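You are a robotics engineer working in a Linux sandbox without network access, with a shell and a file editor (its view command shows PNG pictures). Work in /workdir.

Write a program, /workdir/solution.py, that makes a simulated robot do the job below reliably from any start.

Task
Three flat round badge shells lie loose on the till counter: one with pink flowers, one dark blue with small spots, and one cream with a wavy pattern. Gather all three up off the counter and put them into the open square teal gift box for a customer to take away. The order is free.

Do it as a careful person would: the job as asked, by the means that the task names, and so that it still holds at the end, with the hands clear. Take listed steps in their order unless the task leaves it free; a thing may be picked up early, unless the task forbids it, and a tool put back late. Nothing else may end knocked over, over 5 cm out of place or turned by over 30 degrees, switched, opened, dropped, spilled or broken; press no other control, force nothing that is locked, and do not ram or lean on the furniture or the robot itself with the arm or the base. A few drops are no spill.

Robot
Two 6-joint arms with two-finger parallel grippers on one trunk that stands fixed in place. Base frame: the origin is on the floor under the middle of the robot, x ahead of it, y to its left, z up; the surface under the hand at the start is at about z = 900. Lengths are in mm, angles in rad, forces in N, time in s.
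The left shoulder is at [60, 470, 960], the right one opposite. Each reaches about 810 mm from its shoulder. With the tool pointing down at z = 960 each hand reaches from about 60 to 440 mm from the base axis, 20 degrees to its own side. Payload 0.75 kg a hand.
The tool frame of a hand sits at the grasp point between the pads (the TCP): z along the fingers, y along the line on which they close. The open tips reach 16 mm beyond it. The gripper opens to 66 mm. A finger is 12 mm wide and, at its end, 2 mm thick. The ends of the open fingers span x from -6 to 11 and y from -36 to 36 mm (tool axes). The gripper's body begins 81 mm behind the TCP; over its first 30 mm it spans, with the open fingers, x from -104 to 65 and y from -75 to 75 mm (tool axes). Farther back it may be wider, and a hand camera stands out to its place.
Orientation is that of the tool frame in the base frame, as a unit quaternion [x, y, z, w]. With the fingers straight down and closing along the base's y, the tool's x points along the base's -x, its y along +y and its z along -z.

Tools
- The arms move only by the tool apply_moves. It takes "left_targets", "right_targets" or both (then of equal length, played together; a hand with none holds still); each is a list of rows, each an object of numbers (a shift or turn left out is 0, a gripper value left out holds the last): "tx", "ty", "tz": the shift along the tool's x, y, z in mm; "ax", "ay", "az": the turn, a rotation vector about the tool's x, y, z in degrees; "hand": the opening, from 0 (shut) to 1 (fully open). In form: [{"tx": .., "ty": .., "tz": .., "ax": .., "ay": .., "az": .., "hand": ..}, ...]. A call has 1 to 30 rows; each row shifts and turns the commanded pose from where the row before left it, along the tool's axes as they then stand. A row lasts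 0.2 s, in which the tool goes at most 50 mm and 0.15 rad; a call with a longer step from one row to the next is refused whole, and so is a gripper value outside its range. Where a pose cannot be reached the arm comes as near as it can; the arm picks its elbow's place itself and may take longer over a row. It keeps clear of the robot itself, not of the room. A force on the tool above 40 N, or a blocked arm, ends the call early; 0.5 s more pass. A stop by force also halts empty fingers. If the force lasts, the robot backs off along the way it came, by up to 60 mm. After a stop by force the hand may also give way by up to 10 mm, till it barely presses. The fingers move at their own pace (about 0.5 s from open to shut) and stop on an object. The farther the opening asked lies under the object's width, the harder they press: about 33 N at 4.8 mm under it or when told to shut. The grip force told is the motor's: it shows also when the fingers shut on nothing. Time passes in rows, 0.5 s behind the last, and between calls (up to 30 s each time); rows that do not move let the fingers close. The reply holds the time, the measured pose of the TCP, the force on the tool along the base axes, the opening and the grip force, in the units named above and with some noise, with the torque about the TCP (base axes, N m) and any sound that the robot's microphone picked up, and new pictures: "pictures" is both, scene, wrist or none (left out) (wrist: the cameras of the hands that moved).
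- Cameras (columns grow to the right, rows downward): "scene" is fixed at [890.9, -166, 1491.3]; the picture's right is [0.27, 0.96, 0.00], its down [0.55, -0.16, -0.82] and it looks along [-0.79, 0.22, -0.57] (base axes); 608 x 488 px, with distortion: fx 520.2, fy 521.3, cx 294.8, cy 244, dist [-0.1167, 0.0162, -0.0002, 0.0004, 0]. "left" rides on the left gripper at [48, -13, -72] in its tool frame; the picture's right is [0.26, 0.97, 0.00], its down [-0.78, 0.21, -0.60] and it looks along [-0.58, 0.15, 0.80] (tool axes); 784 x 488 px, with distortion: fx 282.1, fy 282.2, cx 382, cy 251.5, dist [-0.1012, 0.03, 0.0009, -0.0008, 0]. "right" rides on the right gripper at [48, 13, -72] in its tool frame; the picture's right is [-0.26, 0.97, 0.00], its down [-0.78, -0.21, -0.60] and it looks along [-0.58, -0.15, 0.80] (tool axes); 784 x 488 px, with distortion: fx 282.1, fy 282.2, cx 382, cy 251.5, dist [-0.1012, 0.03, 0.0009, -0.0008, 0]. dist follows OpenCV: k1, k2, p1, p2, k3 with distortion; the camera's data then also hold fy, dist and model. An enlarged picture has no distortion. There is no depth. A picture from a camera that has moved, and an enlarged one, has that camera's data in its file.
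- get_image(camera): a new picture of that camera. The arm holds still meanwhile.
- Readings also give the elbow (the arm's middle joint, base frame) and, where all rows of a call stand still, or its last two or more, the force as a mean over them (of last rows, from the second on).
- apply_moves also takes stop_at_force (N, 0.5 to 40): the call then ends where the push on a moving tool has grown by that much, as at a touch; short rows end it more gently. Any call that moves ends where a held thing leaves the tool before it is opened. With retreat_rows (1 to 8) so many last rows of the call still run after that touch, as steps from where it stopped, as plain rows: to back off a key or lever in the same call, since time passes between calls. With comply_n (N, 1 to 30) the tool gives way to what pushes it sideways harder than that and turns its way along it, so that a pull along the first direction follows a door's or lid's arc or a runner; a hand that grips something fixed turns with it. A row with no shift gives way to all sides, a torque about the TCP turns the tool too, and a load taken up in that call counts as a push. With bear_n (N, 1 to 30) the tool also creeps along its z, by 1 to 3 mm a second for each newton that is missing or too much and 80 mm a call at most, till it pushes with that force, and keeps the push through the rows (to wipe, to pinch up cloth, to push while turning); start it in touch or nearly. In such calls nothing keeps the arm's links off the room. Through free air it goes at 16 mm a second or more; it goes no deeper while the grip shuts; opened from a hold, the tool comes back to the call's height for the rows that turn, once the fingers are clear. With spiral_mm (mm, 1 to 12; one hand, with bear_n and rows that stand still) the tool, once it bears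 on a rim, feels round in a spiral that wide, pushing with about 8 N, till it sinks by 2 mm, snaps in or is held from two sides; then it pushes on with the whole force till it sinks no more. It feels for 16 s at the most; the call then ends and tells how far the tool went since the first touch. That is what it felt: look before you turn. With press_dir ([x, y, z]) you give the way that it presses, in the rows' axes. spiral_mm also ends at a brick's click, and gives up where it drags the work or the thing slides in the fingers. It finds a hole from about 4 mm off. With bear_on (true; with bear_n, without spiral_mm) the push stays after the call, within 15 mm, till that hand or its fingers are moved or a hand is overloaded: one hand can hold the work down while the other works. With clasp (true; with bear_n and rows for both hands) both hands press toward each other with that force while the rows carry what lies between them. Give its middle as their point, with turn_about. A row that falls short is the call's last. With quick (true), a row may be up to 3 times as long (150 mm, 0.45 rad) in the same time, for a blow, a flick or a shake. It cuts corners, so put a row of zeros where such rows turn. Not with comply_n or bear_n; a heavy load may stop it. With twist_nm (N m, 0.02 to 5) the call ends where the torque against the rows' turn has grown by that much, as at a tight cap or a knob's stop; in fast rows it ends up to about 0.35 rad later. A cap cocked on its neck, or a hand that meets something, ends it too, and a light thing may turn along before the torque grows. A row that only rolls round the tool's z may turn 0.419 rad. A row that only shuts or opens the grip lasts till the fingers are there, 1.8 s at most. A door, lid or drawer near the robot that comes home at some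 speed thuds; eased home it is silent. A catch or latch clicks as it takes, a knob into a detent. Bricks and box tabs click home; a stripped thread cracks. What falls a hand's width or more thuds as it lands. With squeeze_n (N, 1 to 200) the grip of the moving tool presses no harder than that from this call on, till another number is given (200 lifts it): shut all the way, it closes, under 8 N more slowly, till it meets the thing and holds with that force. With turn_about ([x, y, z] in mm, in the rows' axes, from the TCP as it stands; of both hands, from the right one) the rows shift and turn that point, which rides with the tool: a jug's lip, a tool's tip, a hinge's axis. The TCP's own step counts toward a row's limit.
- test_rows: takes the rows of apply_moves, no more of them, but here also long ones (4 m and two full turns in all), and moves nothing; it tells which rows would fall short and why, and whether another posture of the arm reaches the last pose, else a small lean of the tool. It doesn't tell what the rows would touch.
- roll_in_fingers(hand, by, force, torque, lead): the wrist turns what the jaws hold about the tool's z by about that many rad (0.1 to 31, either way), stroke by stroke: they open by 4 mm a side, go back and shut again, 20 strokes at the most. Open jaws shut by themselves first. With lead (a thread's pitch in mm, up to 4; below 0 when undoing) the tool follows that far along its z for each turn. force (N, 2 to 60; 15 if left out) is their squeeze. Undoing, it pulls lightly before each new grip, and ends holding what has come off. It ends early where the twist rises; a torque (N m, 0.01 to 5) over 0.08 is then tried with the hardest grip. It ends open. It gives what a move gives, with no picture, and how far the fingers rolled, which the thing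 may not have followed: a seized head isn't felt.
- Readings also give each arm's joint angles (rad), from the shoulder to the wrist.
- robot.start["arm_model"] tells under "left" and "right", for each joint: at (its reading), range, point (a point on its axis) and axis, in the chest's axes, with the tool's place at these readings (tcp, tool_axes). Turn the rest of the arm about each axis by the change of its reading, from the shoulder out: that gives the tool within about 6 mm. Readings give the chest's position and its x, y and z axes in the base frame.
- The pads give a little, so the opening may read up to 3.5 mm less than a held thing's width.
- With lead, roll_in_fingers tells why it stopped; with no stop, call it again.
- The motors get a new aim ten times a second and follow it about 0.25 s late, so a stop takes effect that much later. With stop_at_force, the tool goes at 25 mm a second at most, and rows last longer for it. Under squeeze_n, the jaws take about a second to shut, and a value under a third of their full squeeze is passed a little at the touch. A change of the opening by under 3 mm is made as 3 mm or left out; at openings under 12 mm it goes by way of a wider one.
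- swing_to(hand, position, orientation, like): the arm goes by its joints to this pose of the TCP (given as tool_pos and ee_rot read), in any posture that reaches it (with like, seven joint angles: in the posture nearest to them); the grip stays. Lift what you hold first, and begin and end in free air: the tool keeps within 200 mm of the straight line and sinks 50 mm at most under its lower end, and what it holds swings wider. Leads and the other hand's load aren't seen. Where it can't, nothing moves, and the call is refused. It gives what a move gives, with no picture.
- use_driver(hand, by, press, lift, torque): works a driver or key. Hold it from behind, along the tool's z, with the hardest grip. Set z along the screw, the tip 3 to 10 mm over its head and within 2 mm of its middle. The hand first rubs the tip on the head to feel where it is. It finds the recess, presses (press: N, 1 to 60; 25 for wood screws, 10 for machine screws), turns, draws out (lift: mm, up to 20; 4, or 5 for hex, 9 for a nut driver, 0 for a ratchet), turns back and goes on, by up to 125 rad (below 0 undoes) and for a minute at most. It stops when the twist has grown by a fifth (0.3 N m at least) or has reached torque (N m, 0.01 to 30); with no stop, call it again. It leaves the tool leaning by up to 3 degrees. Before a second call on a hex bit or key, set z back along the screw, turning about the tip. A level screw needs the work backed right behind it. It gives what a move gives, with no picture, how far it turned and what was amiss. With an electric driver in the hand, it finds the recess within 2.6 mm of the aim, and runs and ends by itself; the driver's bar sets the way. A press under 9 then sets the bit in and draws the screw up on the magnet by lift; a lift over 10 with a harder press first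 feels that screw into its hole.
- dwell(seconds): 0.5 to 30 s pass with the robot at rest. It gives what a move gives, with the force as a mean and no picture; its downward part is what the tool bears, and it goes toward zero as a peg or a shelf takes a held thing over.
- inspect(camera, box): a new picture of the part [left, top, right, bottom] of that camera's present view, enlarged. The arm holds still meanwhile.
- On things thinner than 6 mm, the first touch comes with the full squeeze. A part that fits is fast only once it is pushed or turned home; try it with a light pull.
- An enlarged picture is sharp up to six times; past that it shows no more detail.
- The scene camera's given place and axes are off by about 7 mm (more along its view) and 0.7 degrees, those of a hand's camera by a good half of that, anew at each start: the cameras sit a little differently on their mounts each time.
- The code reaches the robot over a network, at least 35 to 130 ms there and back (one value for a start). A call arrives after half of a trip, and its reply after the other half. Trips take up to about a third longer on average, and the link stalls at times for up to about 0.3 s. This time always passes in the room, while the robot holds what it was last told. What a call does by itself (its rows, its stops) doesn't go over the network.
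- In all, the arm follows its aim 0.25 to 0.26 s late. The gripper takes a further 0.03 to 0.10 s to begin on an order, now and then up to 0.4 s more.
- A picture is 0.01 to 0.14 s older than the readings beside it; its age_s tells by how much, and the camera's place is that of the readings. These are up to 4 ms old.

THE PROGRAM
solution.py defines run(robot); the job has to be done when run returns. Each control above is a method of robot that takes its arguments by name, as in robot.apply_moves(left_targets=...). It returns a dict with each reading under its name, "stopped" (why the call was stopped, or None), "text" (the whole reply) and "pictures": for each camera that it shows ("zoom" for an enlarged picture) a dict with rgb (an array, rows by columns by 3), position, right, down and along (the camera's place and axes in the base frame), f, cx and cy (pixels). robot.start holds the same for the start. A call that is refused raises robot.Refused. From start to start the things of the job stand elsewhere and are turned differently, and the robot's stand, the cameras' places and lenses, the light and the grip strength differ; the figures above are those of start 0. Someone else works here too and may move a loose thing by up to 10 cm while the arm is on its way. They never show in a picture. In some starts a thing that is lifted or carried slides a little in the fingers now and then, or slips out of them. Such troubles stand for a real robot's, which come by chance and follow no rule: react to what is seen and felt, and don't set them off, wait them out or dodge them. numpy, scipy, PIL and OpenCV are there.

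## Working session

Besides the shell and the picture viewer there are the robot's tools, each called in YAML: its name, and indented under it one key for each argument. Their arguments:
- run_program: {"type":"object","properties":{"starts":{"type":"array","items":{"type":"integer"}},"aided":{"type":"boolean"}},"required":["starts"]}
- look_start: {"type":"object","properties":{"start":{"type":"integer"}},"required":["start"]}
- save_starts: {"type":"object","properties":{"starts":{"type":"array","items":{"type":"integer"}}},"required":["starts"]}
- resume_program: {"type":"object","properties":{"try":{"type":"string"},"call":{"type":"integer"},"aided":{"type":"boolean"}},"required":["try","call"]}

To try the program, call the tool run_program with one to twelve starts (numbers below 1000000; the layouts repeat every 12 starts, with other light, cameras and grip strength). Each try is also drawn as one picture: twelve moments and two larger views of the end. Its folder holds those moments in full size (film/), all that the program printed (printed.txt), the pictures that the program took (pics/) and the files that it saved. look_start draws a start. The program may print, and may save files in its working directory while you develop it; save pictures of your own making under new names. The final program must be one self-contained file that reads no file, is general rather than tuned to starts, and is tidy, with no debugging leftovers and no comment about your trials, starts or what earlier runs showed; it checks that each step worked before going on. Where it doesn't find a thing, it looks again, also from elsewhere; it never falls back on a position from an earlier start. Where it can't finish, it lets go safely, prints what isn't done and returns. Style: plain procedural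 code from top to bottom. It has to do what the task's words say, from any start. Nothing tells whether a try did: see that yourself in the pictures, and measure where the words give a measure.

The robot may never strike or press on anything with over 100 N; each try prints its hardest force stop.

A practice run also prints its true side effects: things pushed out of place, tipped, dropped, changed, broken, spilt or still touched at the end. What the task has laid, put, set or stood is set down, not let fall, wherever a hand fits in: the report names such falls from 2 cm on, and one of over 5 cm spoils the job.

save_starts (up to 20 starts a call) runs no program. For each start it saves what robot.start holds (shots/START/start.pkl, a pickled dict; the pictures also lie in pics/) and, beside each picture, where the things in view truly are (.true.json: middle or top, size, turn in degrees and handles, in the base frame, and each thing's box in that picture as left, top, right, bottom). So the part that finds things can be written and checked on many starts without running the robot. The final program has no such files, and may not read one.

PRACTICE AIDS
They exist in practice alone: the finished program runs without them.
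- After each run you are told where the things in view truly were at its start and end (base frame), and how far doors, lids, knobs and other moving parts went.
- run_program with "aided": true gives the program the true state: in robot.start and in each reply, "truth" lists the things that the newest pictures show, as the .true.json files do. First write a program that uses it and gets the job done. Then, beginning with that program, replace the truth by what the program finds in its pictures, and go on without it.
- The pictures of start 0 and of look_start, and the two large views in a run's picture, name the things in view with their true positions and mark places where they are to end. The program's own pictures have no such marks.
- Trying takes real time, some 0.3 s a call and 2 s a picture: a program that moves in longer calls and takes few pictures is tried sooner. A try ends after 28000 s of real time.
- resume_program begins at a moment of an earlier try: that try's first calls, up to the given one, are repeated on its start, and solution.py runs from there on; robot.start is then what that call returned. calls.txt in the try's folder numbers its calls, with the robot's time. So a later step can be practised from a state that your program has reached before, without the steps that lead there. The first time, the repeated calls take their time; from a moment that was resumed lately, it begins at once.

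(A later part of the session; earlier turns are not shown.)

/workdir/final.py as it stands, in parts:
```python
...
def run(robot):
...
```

```bash
cd /workdir && sed -n 1195,1373p solution.py
```

```text
    return fits[kind] > GOOD_FIT and fits["box"] > BOX_FIT


def miss_of(cell, arm, aim):
    """How far the fingertips are ahead of an aim, to its side and above it."""
    return (true_aim(cell, arm) - aim)[:3] @ turn("z", aim[3])


def come_down(cell, arm, kind, grip):
    """Set the open fingers down round a badge, looking after every step; False if that fails.

    A step is repeated while the fingers are off the badge's middle, and the last one goes a
    little deeper until the tips are on the counter. Where a wall comes between the camera and
    the badge, the hand goes on by its last sight of it.
    """
    places, heights = cell["places"], [50, 26, 13, -3]
    for _ in range(9):
        height = heights.pop(0)
        grip = grip_aim(places[kind], *grip[3:])
        if room_at(places, arm, grip) < -2:
            return False
        if not step_to(cell, arm, raised(arm, grip, height), height < 0):
            return False
        if not (screened(places, arm, true_aim(cell, arm), grip)
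                or sight_badge(cell, arm, kind, 12, (7, 4, 2))):
            return False
        wanted = backed(grip_aim(places[kind], *grip[3:]), max(height, 0))
        ahead, aside, above = miss_of(cell, arm, wanted)
        if height == 13 and (abs(aside) > 2 or abs(ahead) > 5):
            heights.insert(0, 13)
        elif height < 0 and (abs(aside) > 4.5 or abs(ahead) > 8 or height == -9 and above > 3.5):
            heights = [13, -3]
        elif -9 < height < 0 and above > 1.5:
            heights = [height - 3]
        if not heights:
            return True
    return False


def let_go(cell, arm):
    """Open the fingers, again if a stop has halted them."""
    for _ in range(3):
        set_fingers(cell, arm, 1.0)
        if opening_of(cell, arm) > FULL_OPENING - 3:
            break
    arm["holds"] = None


def still_holds(cell, arm):
    """Whether a badge is between the fingers; if not, they are opened."""
    if abs(opening_of(cell, arm) - GRIPPED) > 12 or cell["reply"][arm["name"] + "_grip_force"] < 3:
        let_go(cell, arm)
    return arm["holds"] is not None


def pick_up(cell, arm, kind, grip):
    """Grip a badge by its rim and lift it; False if it isn't in the hand after that."""
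    if not (travel(cell, arm, raised(arm, grip, HOVER), pictures="both")
            and sight_badge(cell, arm, kind, 20, (12, 7, 4, 2))
            and come_down(cell, arm, kind, grip)):
        return False
    set_fingers(cell, arm, 0.0)
    arm["holds"] = kind
    del cell["places"][kind]
    if still_holds(cell, arm):
        back_off(cell, arm)
    return still_holds(cell, arm)


def lower_onto(cell, arm, spot, to_box):
    """Bring the held badge down on a spot, looking before every step; False if that fails.

    Below the box's rim the pictures show too little to steer by, and only check the box's place.
    """
    places, box = cell["places"], cell["places"]["box"]
    if not travel(cell, arm, raised(arm, spot, HOVER + 20), pictures="both"):
        return False
    for height in (92, 60, 25, -2):
        views = working_views(cell, arm)
        fits = align(cell, views, [FAR_OFF / 50, FAR_OFF / 3], (12, 7, 4, 2), adopt=height >= 60)
        if fits["box"] <= BOX_FIT:
            update_thing(cell, views, "box", ROUGH_FIT)
            return False
        if to_box:
            spot = np.r_[to_world(places["box"], to_local(box, spot[:3])),
                         spot[3] + places["box"][2] - box[2], spot[4]]
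            box = places["box"]
        if not step_to(cell, arm, raised(arm, spot, height), height < 0):
            return False
    return miss_of(cell, arm, spot)[2] < 15


def release(cell, arm):
    """Let go of the badge and look where it lies; False if it doesn't show there."""
    places, kind = cell["places"], arm["holds"]
    laid = surface_at(cell, true_aim(cell, arm)[:3]) + FACE_HEIGHT * UP
    let_go(cell, arm)
    disc = None
    if back_off(cell, arm, pictures="wrist"):
        disc = disc_near(cell, camera_view(cell, arm["name"]), kind, laid, 25)
    if in_box(places, laid):
        cell["boxed"].append((kind, to_local(places["box"], laid if disc is None else disc)))
    elif disc is not None:
        places[kind] = disc
    return disc is not None


def put_back(cell, arm, grip):
    """Lay the held badge down where it was taken from, by touch alone."""
    withdraw(cell, arm, raised(arm, grip, HOVER))
    low = backed(arm["aim"], COUNTER - 3 - arm["aim"][2])
    follow(cell, arm, line(arm["aim"], low, 10), stop_at_force=25)
    let_go(cell, arm)


def set_down(cell, arm, grip, to_box):
    """Lay the held badge in the box, or where the other hand can take it; False if that fails."""
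    for _ in range(4):
        spot = plan_box_spot(cell, arm, grip[4])[1] if to_box else None
        if spot is None:
            to_box, spot = False, plan_handover(cell, arm, grip[4])[1]
        if spot is None:
            break
        landed = lower_onto(cell, arm, spot, to_box)
        if not still_holds(cell, arm):
            return False
        if landed:
            return release(cell, arm)
        back_off(cell, arm)
    put_back(cell, arm, grip)
    return False


def all_boxed(cell):
    return len(cell["boxed"]) >= len(PRINTS) and not loose(cell["places"])


def gather(cell):
    """Work until a look shows all badges in the box; False if looking again brings nothing more."""
    places, sure, fruitless = cell["places"], False, 0
    for _ in range(MOST_ROUNDS):
        if not sure:
            box_seen = survey(cell, LOOKOUTS[fruitless % len(LOOKOUTS)])
            if box_seen and all_boxed(cell):
                return True
            sure = box_seen and (SHAPES.keys() <= places.keys() or fruitless >= len(LOOKOUTS))
        job = choose_job(cell) if sure else None
        if job is None:
            sure, fruitless = False, fruitless + 1
            if fruitless == 2 * len(LOOKOUTS):
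                break
            continue
        kind, arm, grip, to_box = job
        idle = other_arm(cell, arm)
        done = (withdraw(cell, idle, REST[idle["name"]]) and pick_up(cell, arm, kind, grip)
                and set_down(cell, arm, grip, to_box))
        if not done:
            arm["failed"].append(grip)
        sure, fruitless = done and bool(loose(places)), 0
    return False


def run(robot):
    # All that is known: the places of the things, the badges in the box as (kind, place in the
    # box), and the error of each camera. An arm also has its last aim and its joints' friction.
    cell = dict(robot=robot, reply=robot.start, places={}, boxed=[],
                scene=dict(name="scene", error=np.zeros(6)))
    for hand in HANDS:
        cell[hand] = dict(name=hand, error=np.zeros(6), mount=np.zeros(3), mount_fit=0.0,
                          aim=np.zeros(5), lag=JOINT_LAG.copy(), down=np.zeros(6, bool),
                          holds=None, failed=[])
        settle(cell, cell[hand])
    if gather(cell):
        print("All three badge shells lie in the gift box.")
        return
    for hand in HANDS:
        withdraw(cell, cell[hand], REST[hand])
    print("Not done: only", len(cell["boxed"]), "of the three badge shells are known to be boxed.")
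    print("Seen outside of the gift box:", ", ".join(loose(cell["places"])) or "none")
```

```bash
cd /workdir && mkdir -p chk && python3 - <<'E'
from PIL import Image, ImageDraw
def sheet(run, names, out, cols=4, w=400):
    ims=[]
    for n in names:
        im=Image.open(f'runs/{run}/pics/{n}.png').convert('RGB')
        im=im.resize((w,int(im.height*w/im.width)))
        ImageDraw.Draw(im).text((4,4),run[-3:]+' '+n,fill=(255,255,0))
        ims.append(im)
    h=max(i.height for i in ims)
    rows=(len(ims)+cols-1)//cols
    S=Image.new('RGB',(cols*w,rows*h))
    for k,i in enumerate(ims): S.paste(i,((k%cols)*w,(k//cols)*h))
    S.save(out)
sheet('019_start216',['050_right','051_right','054_right','061_right','050_scene','051_scene','054_scene','057_scene'],'chk/s216.png')
sheet('019_start222',['059_right','060_right','063_right','064_right','059_scene','060_scene','063_scene','064_scene'],'chk/s222.png')
E
```

```text
(no output)
```

View /workdir/chk/s216.png

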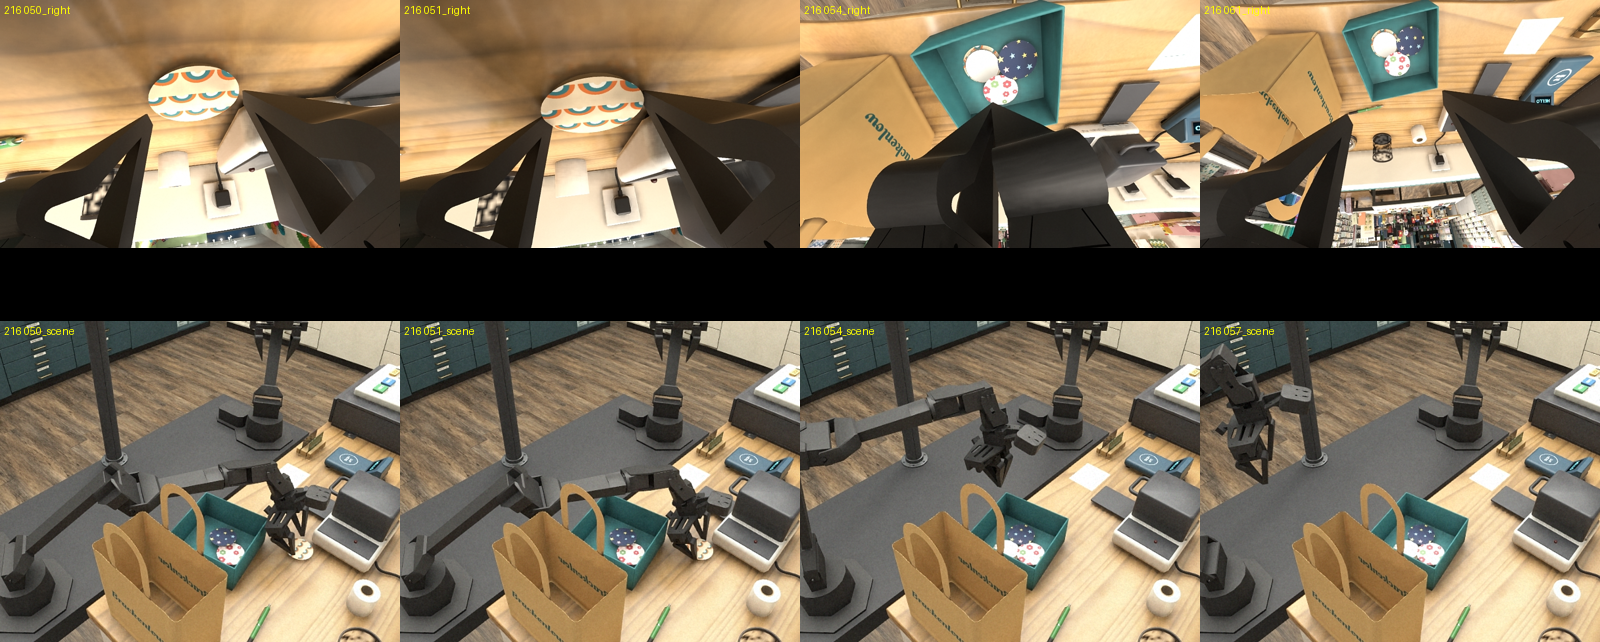

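View /workdir/chk/s222.png

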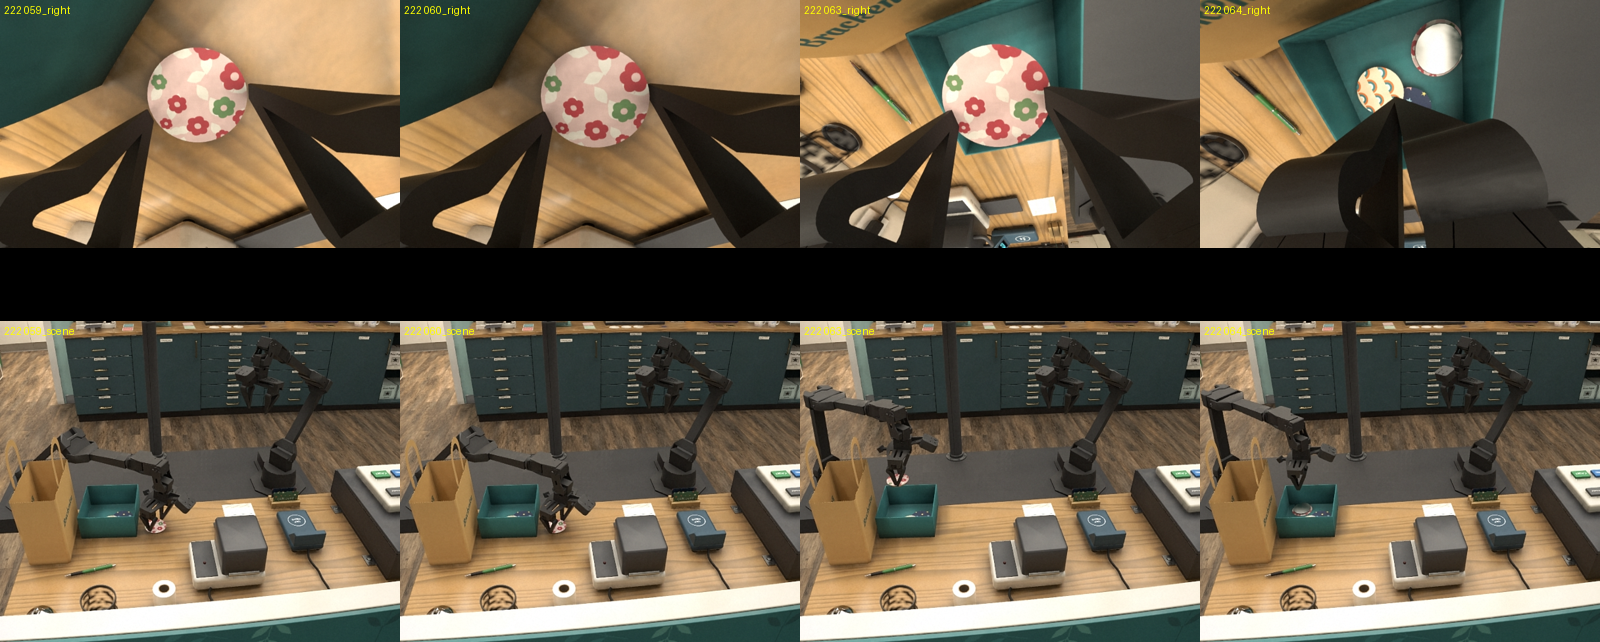

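```bash
cd /workdir && python3 - <<'E'
from PIL import Image, ImageDraw
import glob,os
def sheet(runs,out,cols=12,w=160):
    rows=[]
    for run in runs:
        fs=sorted(f for f in glob.glob(f'runs/019_start{run}/pics/*.png') if 'scene' not in f and '000_' not in f)
        ims=[]
        for f in fs:
            im=Image.open(f).convert('RGB').crop((130,0,650,400)).resize((w,int(400*w/520)))
            d=ImageDraw.Draw(im); d.rectangle((0,0,80,11),fill=(0,0,0)); d.text((2,0),f'{run} '+os.path.basename(f)[:5],fill=(255,255,0))
            ims.append(im)
        while len(ims)%cols: ims.append(Image.new('RGB',ims[0].size))
        rows+=ims
    h=rows[0].height
    S=Image.new('RGB',(cols*w,len(rows)//cols*h))
    for k,i in enumerate(rows): S.paste(i,((k%cols)*w,(k//cols)*h))
    S.save(out); print(out,S.size)
sheet([213,214],'chk/w_a.png')
sheet([217,218],'chk/w_b.png')
sheet([219,221],'chk/w_c.png')
sheet([223,212],'chk/w_d.png')
sheet([215,220],'chk/w_e.png')
E
ls; ls v; ls runs | sed 's/_start.*//' | uniq -c
```

```text
chk/w_a.png (1920, 984)
chk/w_b.png (1920, 984)
chk/w_c.png (1920, 1107)
chk/w_d.png (1920, 984)
chk/w_e.png (1920, 984)
__pycache__
build.sh
chk
conv.py
dev.py
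ed.py
ev.sh
exp005.py
exp006.py
exp014.py
final.py
final.sh
kin.py
lib.py
pics
runs
shots
show.py
sol.py
solution.py
src
start0
t1.py
t10.py
t11.py
t12.py
t13.py
t14.py
t15.py
t16.py
t17.py
t18.py
t19.py
t2.py
t20.py
t21.py
t22.py
t23.py
t24.py
t25.py
t26.py
t27.py
t28.py
t29.py
t3.py
t30.py
t31.py
t32.py
t33.py
t34.py
t35.py
t36.py
t37.py
t38.py
t4.py
t5.py
t6.py
t7.py
t8.py
t9.py
v
vis.py
a.png
aligned.pkl
b.png
bagsets.pkl
cands.pkl
cells.pkl
discs.pkl
fing.png
left_a.png
left_b.png
mounts.pkl
moved.pkl
plan_after.txt
plan_before.txt
scene_a.png
scene_b.png
solution_009.py
solution_011.py
solution_013.py
solution_013b.py
solution_final1.py
solution_final2.py
src_009
src_011
src_013
src_016
src_final1
src_final2
t.png
t2.png
truecams.pkl
      1 003
      3 004
      3 005
      2 006
     10 007
      1 008
     12 009
      1 010
      3 011
      2 012
     12 013
      1 014
      1 015
      2 016
     12 017
      1 018
     12 019
```

View /workdir/chk/w_a.png

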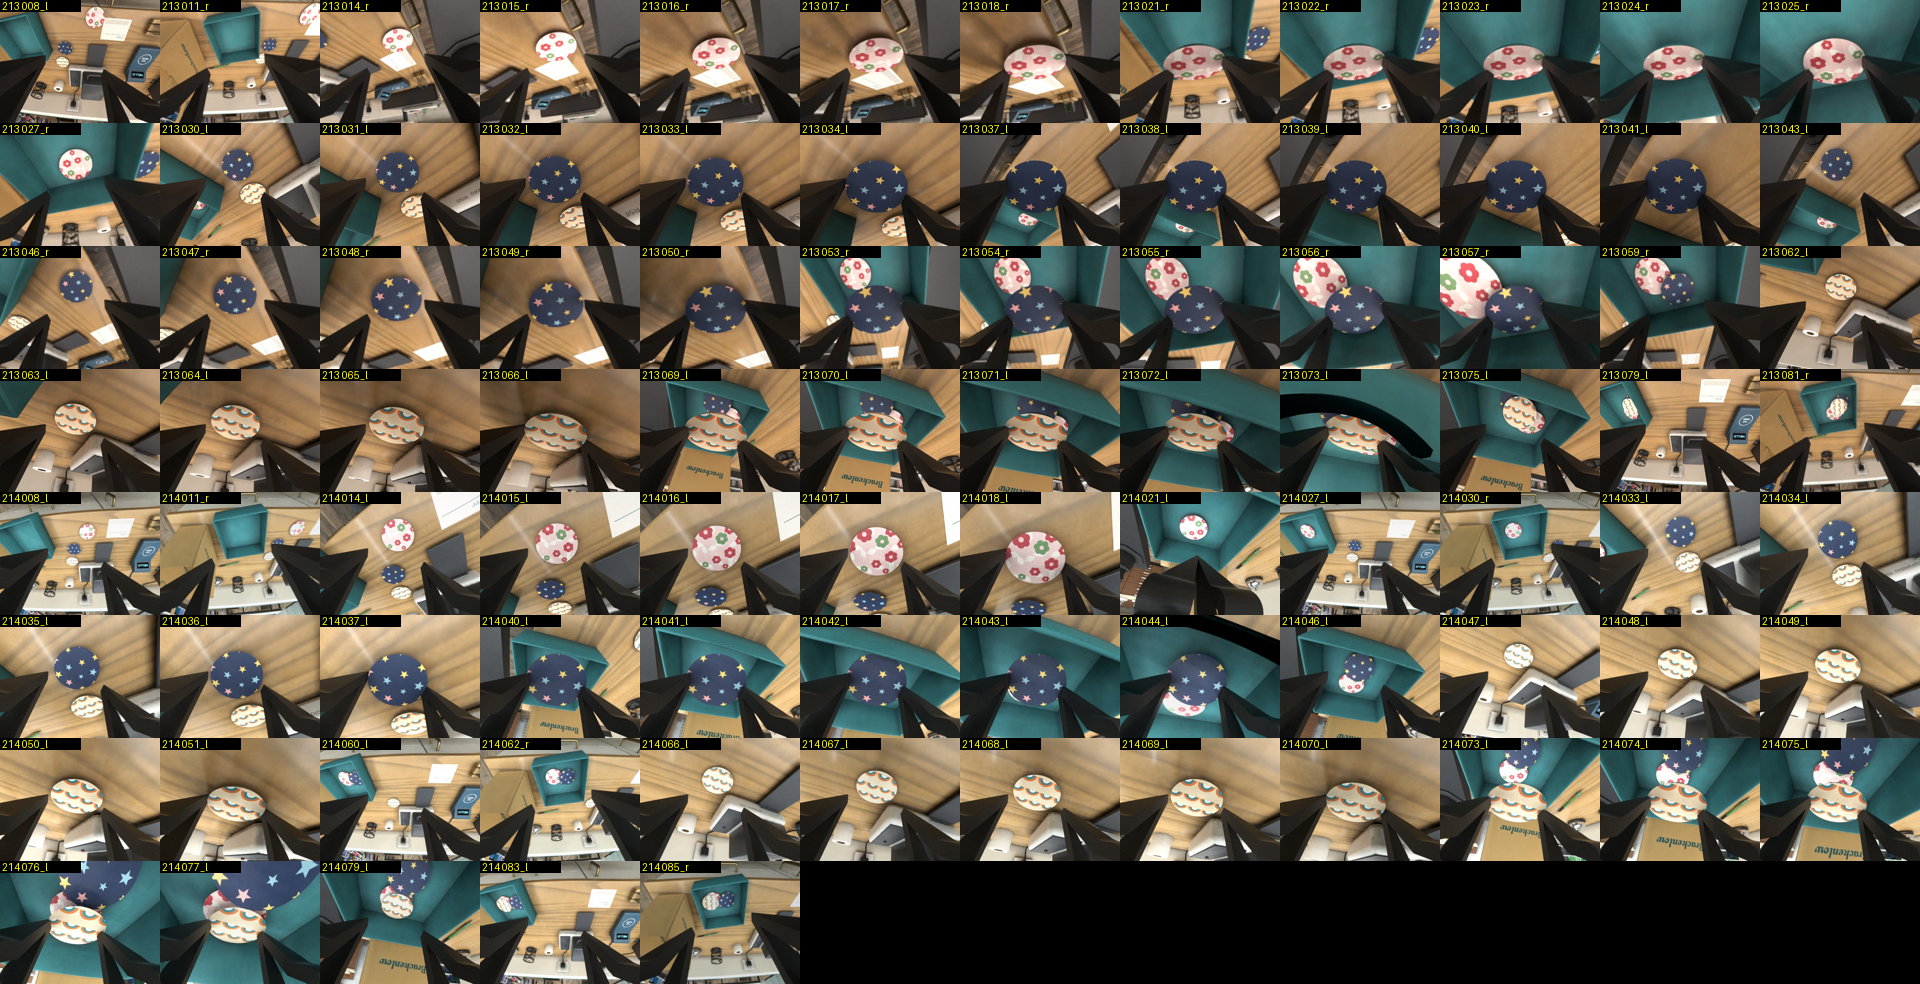

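View /workdir/chk/w_b.png

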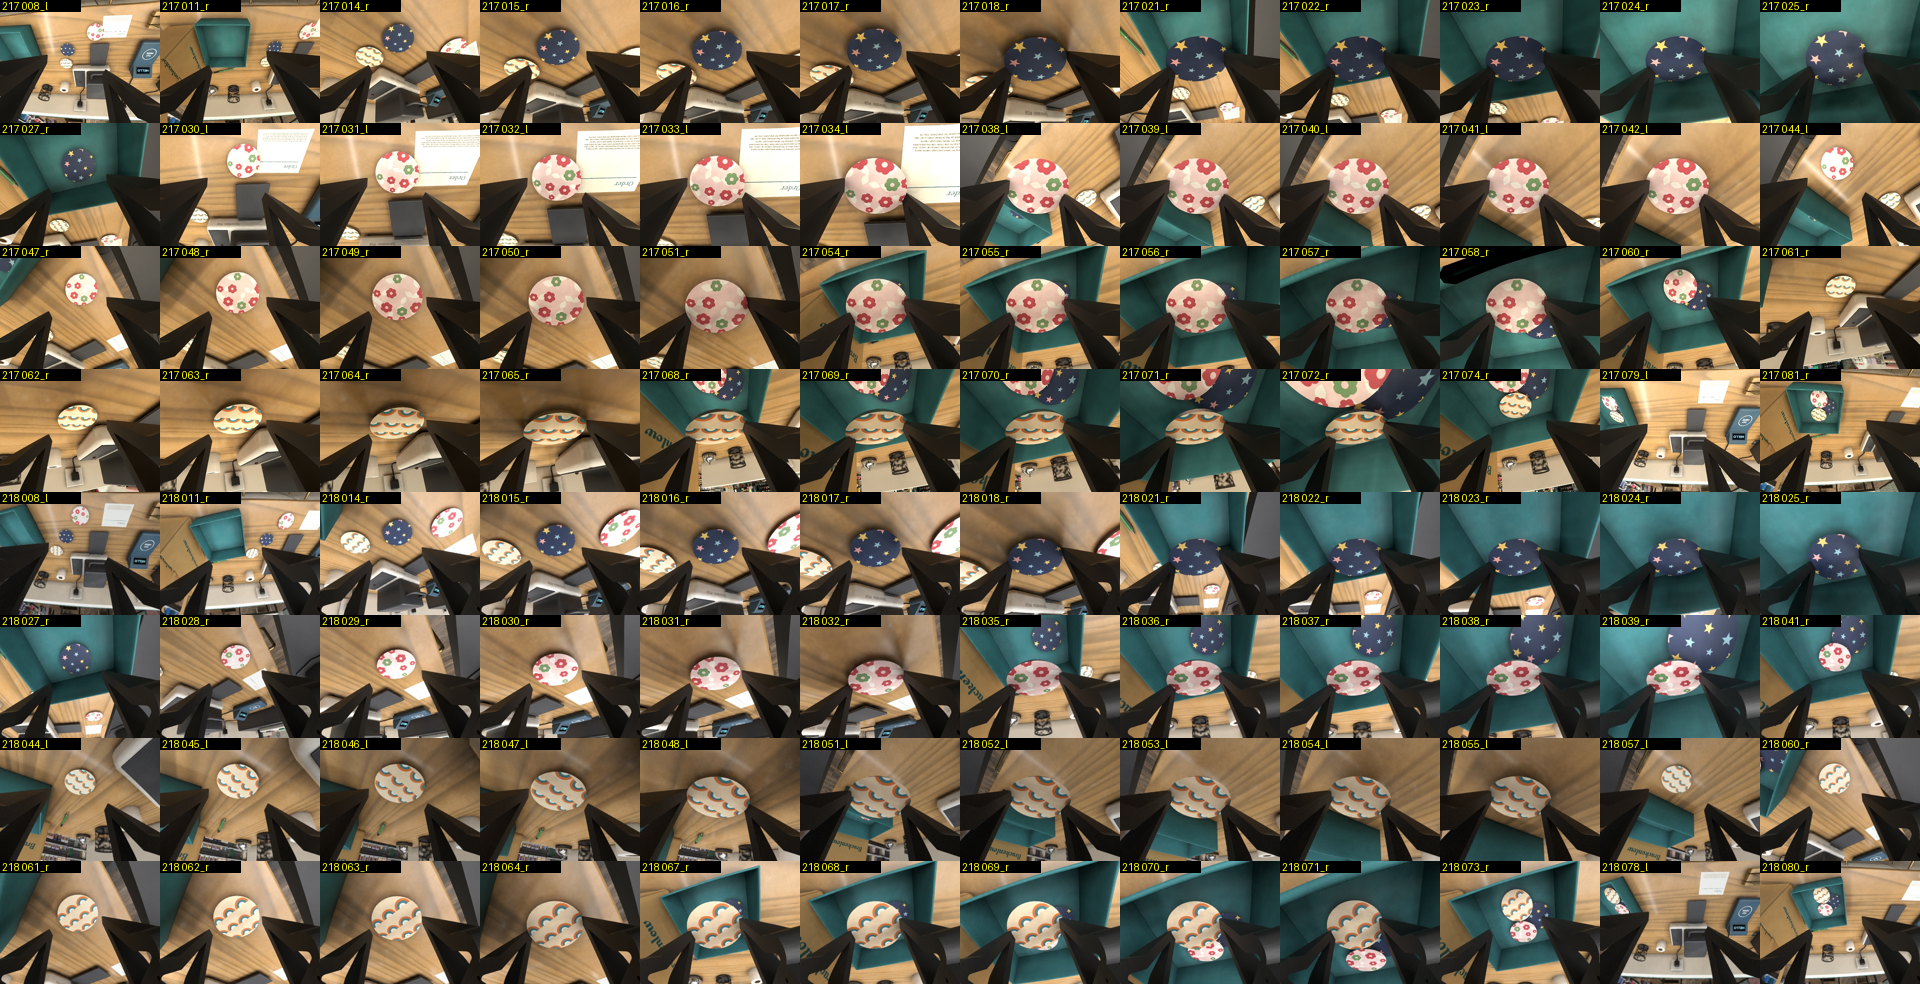

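View /workdir/chk/w_c.png

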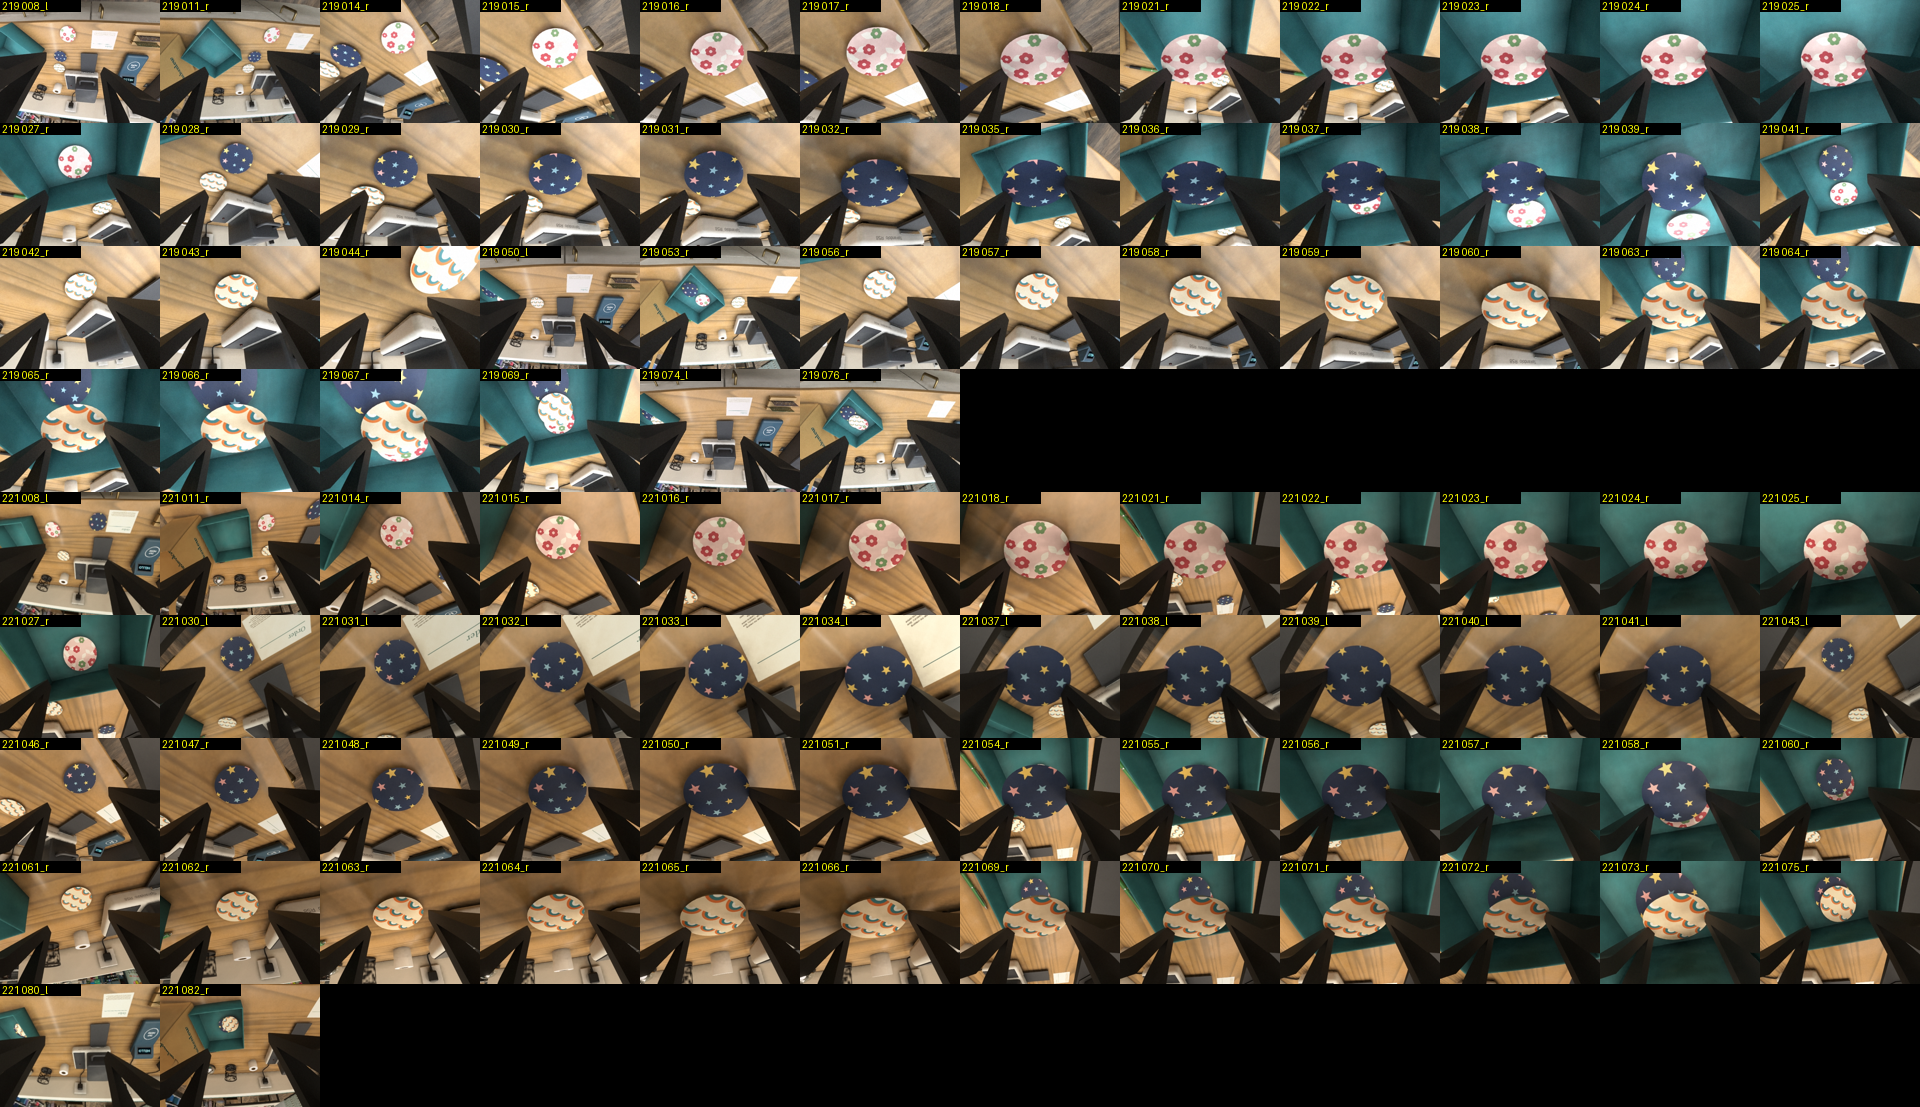

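View /workdir/chk/w_d.png

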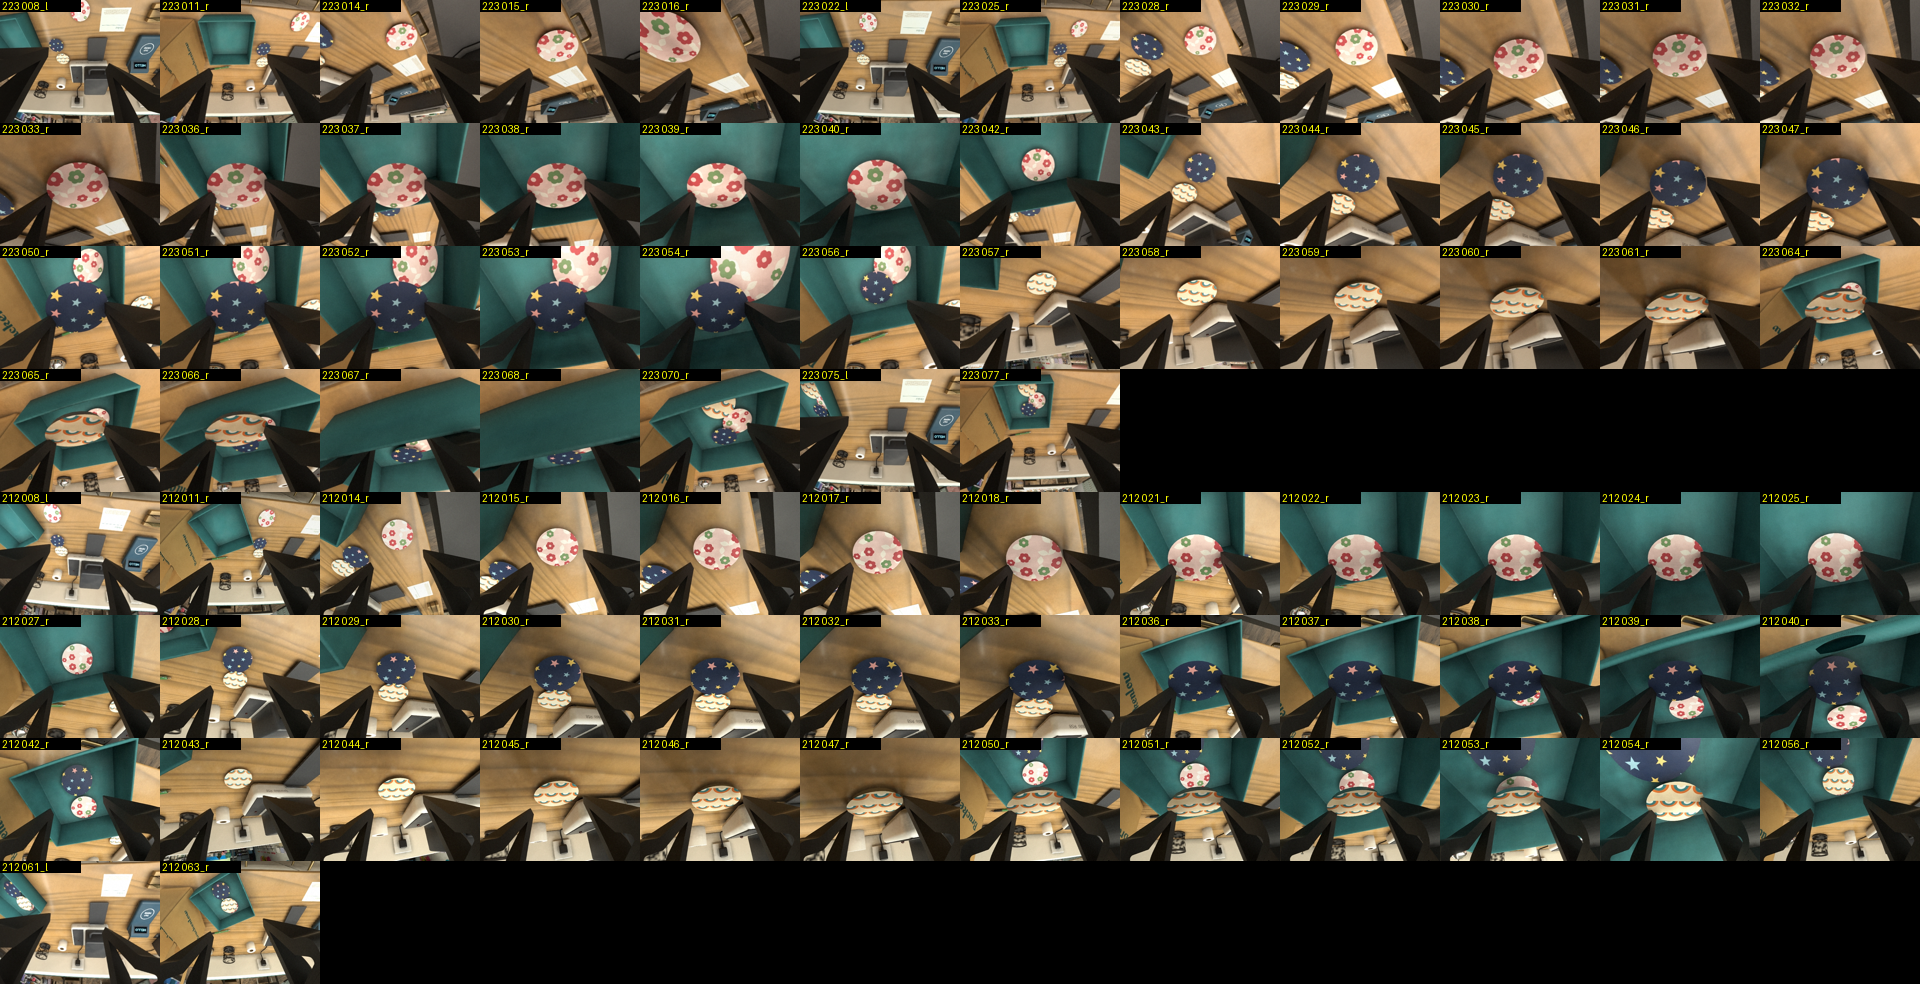

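View /workdir/chk/w_e.png

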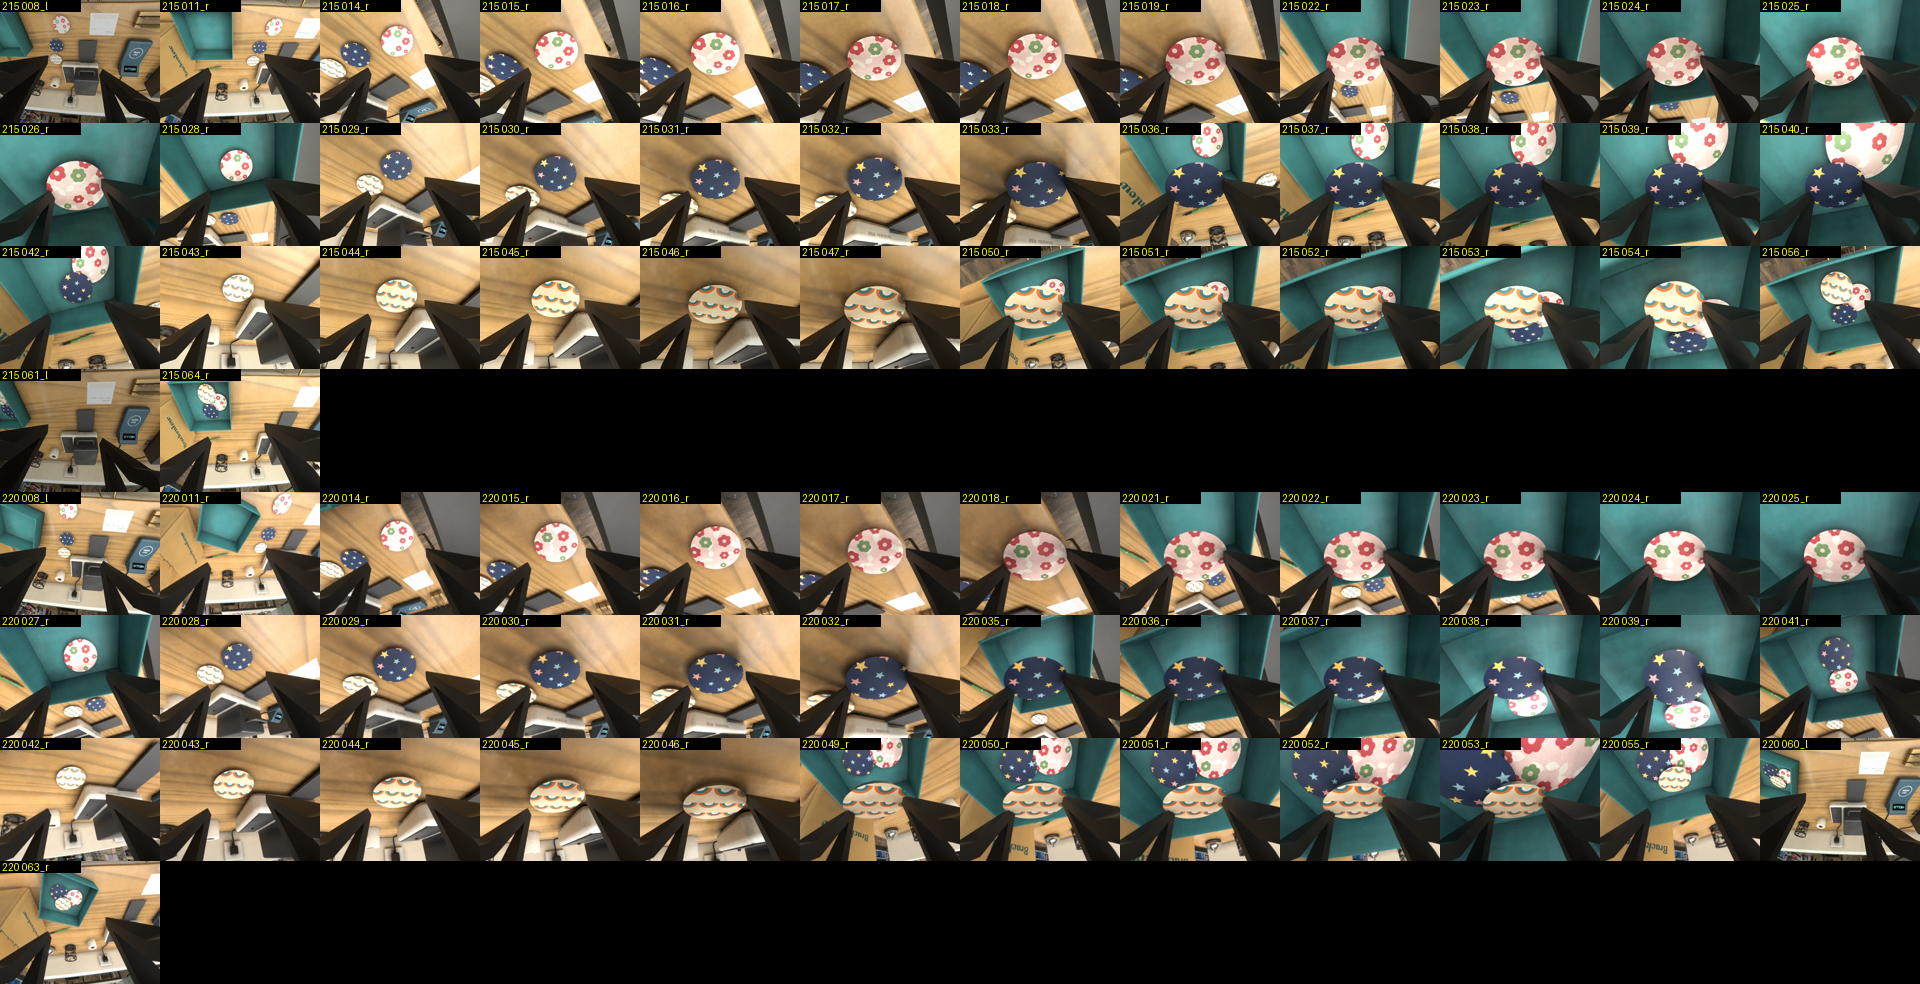

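```bash
cd /workdir; cat build.sh final.sh; ls -la src; cat runs/019_start214/calls.txt | sed -n 10,62p | tr '\n' ';'
```

```text
#!/bin/sh
cd /workdir && cat src/[a-z]_*.py > ${1:-sol.py}
#!/bin/sh
cd /workdir && cat src/a_head.py src/[b-z]_*.py | grep -v -E '^\s*(note|keep)\(' > ${1:-final.py}
total 92
drwxr-xr-x  2 agent agent  4096 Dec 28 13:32 .
drwxr-xr-x 10 agent agent  4096 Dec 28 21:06 ..
-rw-r--r--  1 agent agent  4413 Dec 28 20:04 a_head.py
-rw-r--r--  1 agent agent   484 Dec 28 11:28 a_note.py
-rw-r--r--  1 agent agent  6614 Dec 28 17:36 b_geom.py
-rw-r--r--  1 agent agent  7062 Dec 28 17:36 c_pics.py
-rw-r--r--  1 agent agent 10317 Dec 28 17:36 d_find.py
-rw-r--r--  1 agent agent  8544 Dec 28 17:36 e_look.py
-rw-r--r--  1 agent agent 11365 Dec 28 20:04 f_plan.py
-rw-r--r--  1 agent agent  5370 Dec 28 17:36 g_move.py
-rw-r--r--  1 agent agent 10199 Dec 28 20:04 h_job.py
10 28.7 s apply_moves;11 31.6 s apply_moves;12 34.3 s apply_moves;13 36.4 s apply_moves;14 38.3 s apply_moves;15 40.1 s apply_moves;16 42.5 s apply_moves;17 45.0 s apply_moves;18 49.0 s apply_moves;19 50.4 s apply_moves;20 55.8 s apply_moves;21 56.5 s apply_moves;22 59.3 s apply_moves;23 60.0 s apply_moves;24 63.2 s apply_moves;25 64.0 s apply_moves;26 71.8 s apply_moves;27 75.0 s apply_moves;28 77.4 s apply_moves;29 79.2 s apply_moves;30 80.9 s apply_moves;31 82.5 s apply_moves;32 84.7 s apply_moves;33 87.2 s apply_moves;34 90.2 s apply_moves;35 92.3 s apply_moves;36 94.2 s apply_moves;37 96.3 s apply_moves;38 98.2 s apply_moves;39 99.4 s apply_moves;40 102.0 s apply_moves;41 107.6 s apply_moves;42 110.1 s apply_moves;43 111.9 s apply_moves;44 113.5 s apply_moves;45 115.1 s apply_moves;46 116.7 s apply_moves;47 119.0 s apply_moves;48 120.3 s apply_moves;49 122.7 s apply_moves;50 127.7 s apply_moves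;51 128.4 s apply_moves;52 131.2 s apply_moves;53 131.9 s apply_moves;54 135.1 s apply_moves;55 135.9 s apply_moves;56 143.9 s apply_moves;57 147.8 s apply_moves;58 150.1 s apply_moves;59 151.9 s apply_moves;60 153.5 s apply_moves;61 155.1 s apply_moves;62 156.6 s apply_moves;
```

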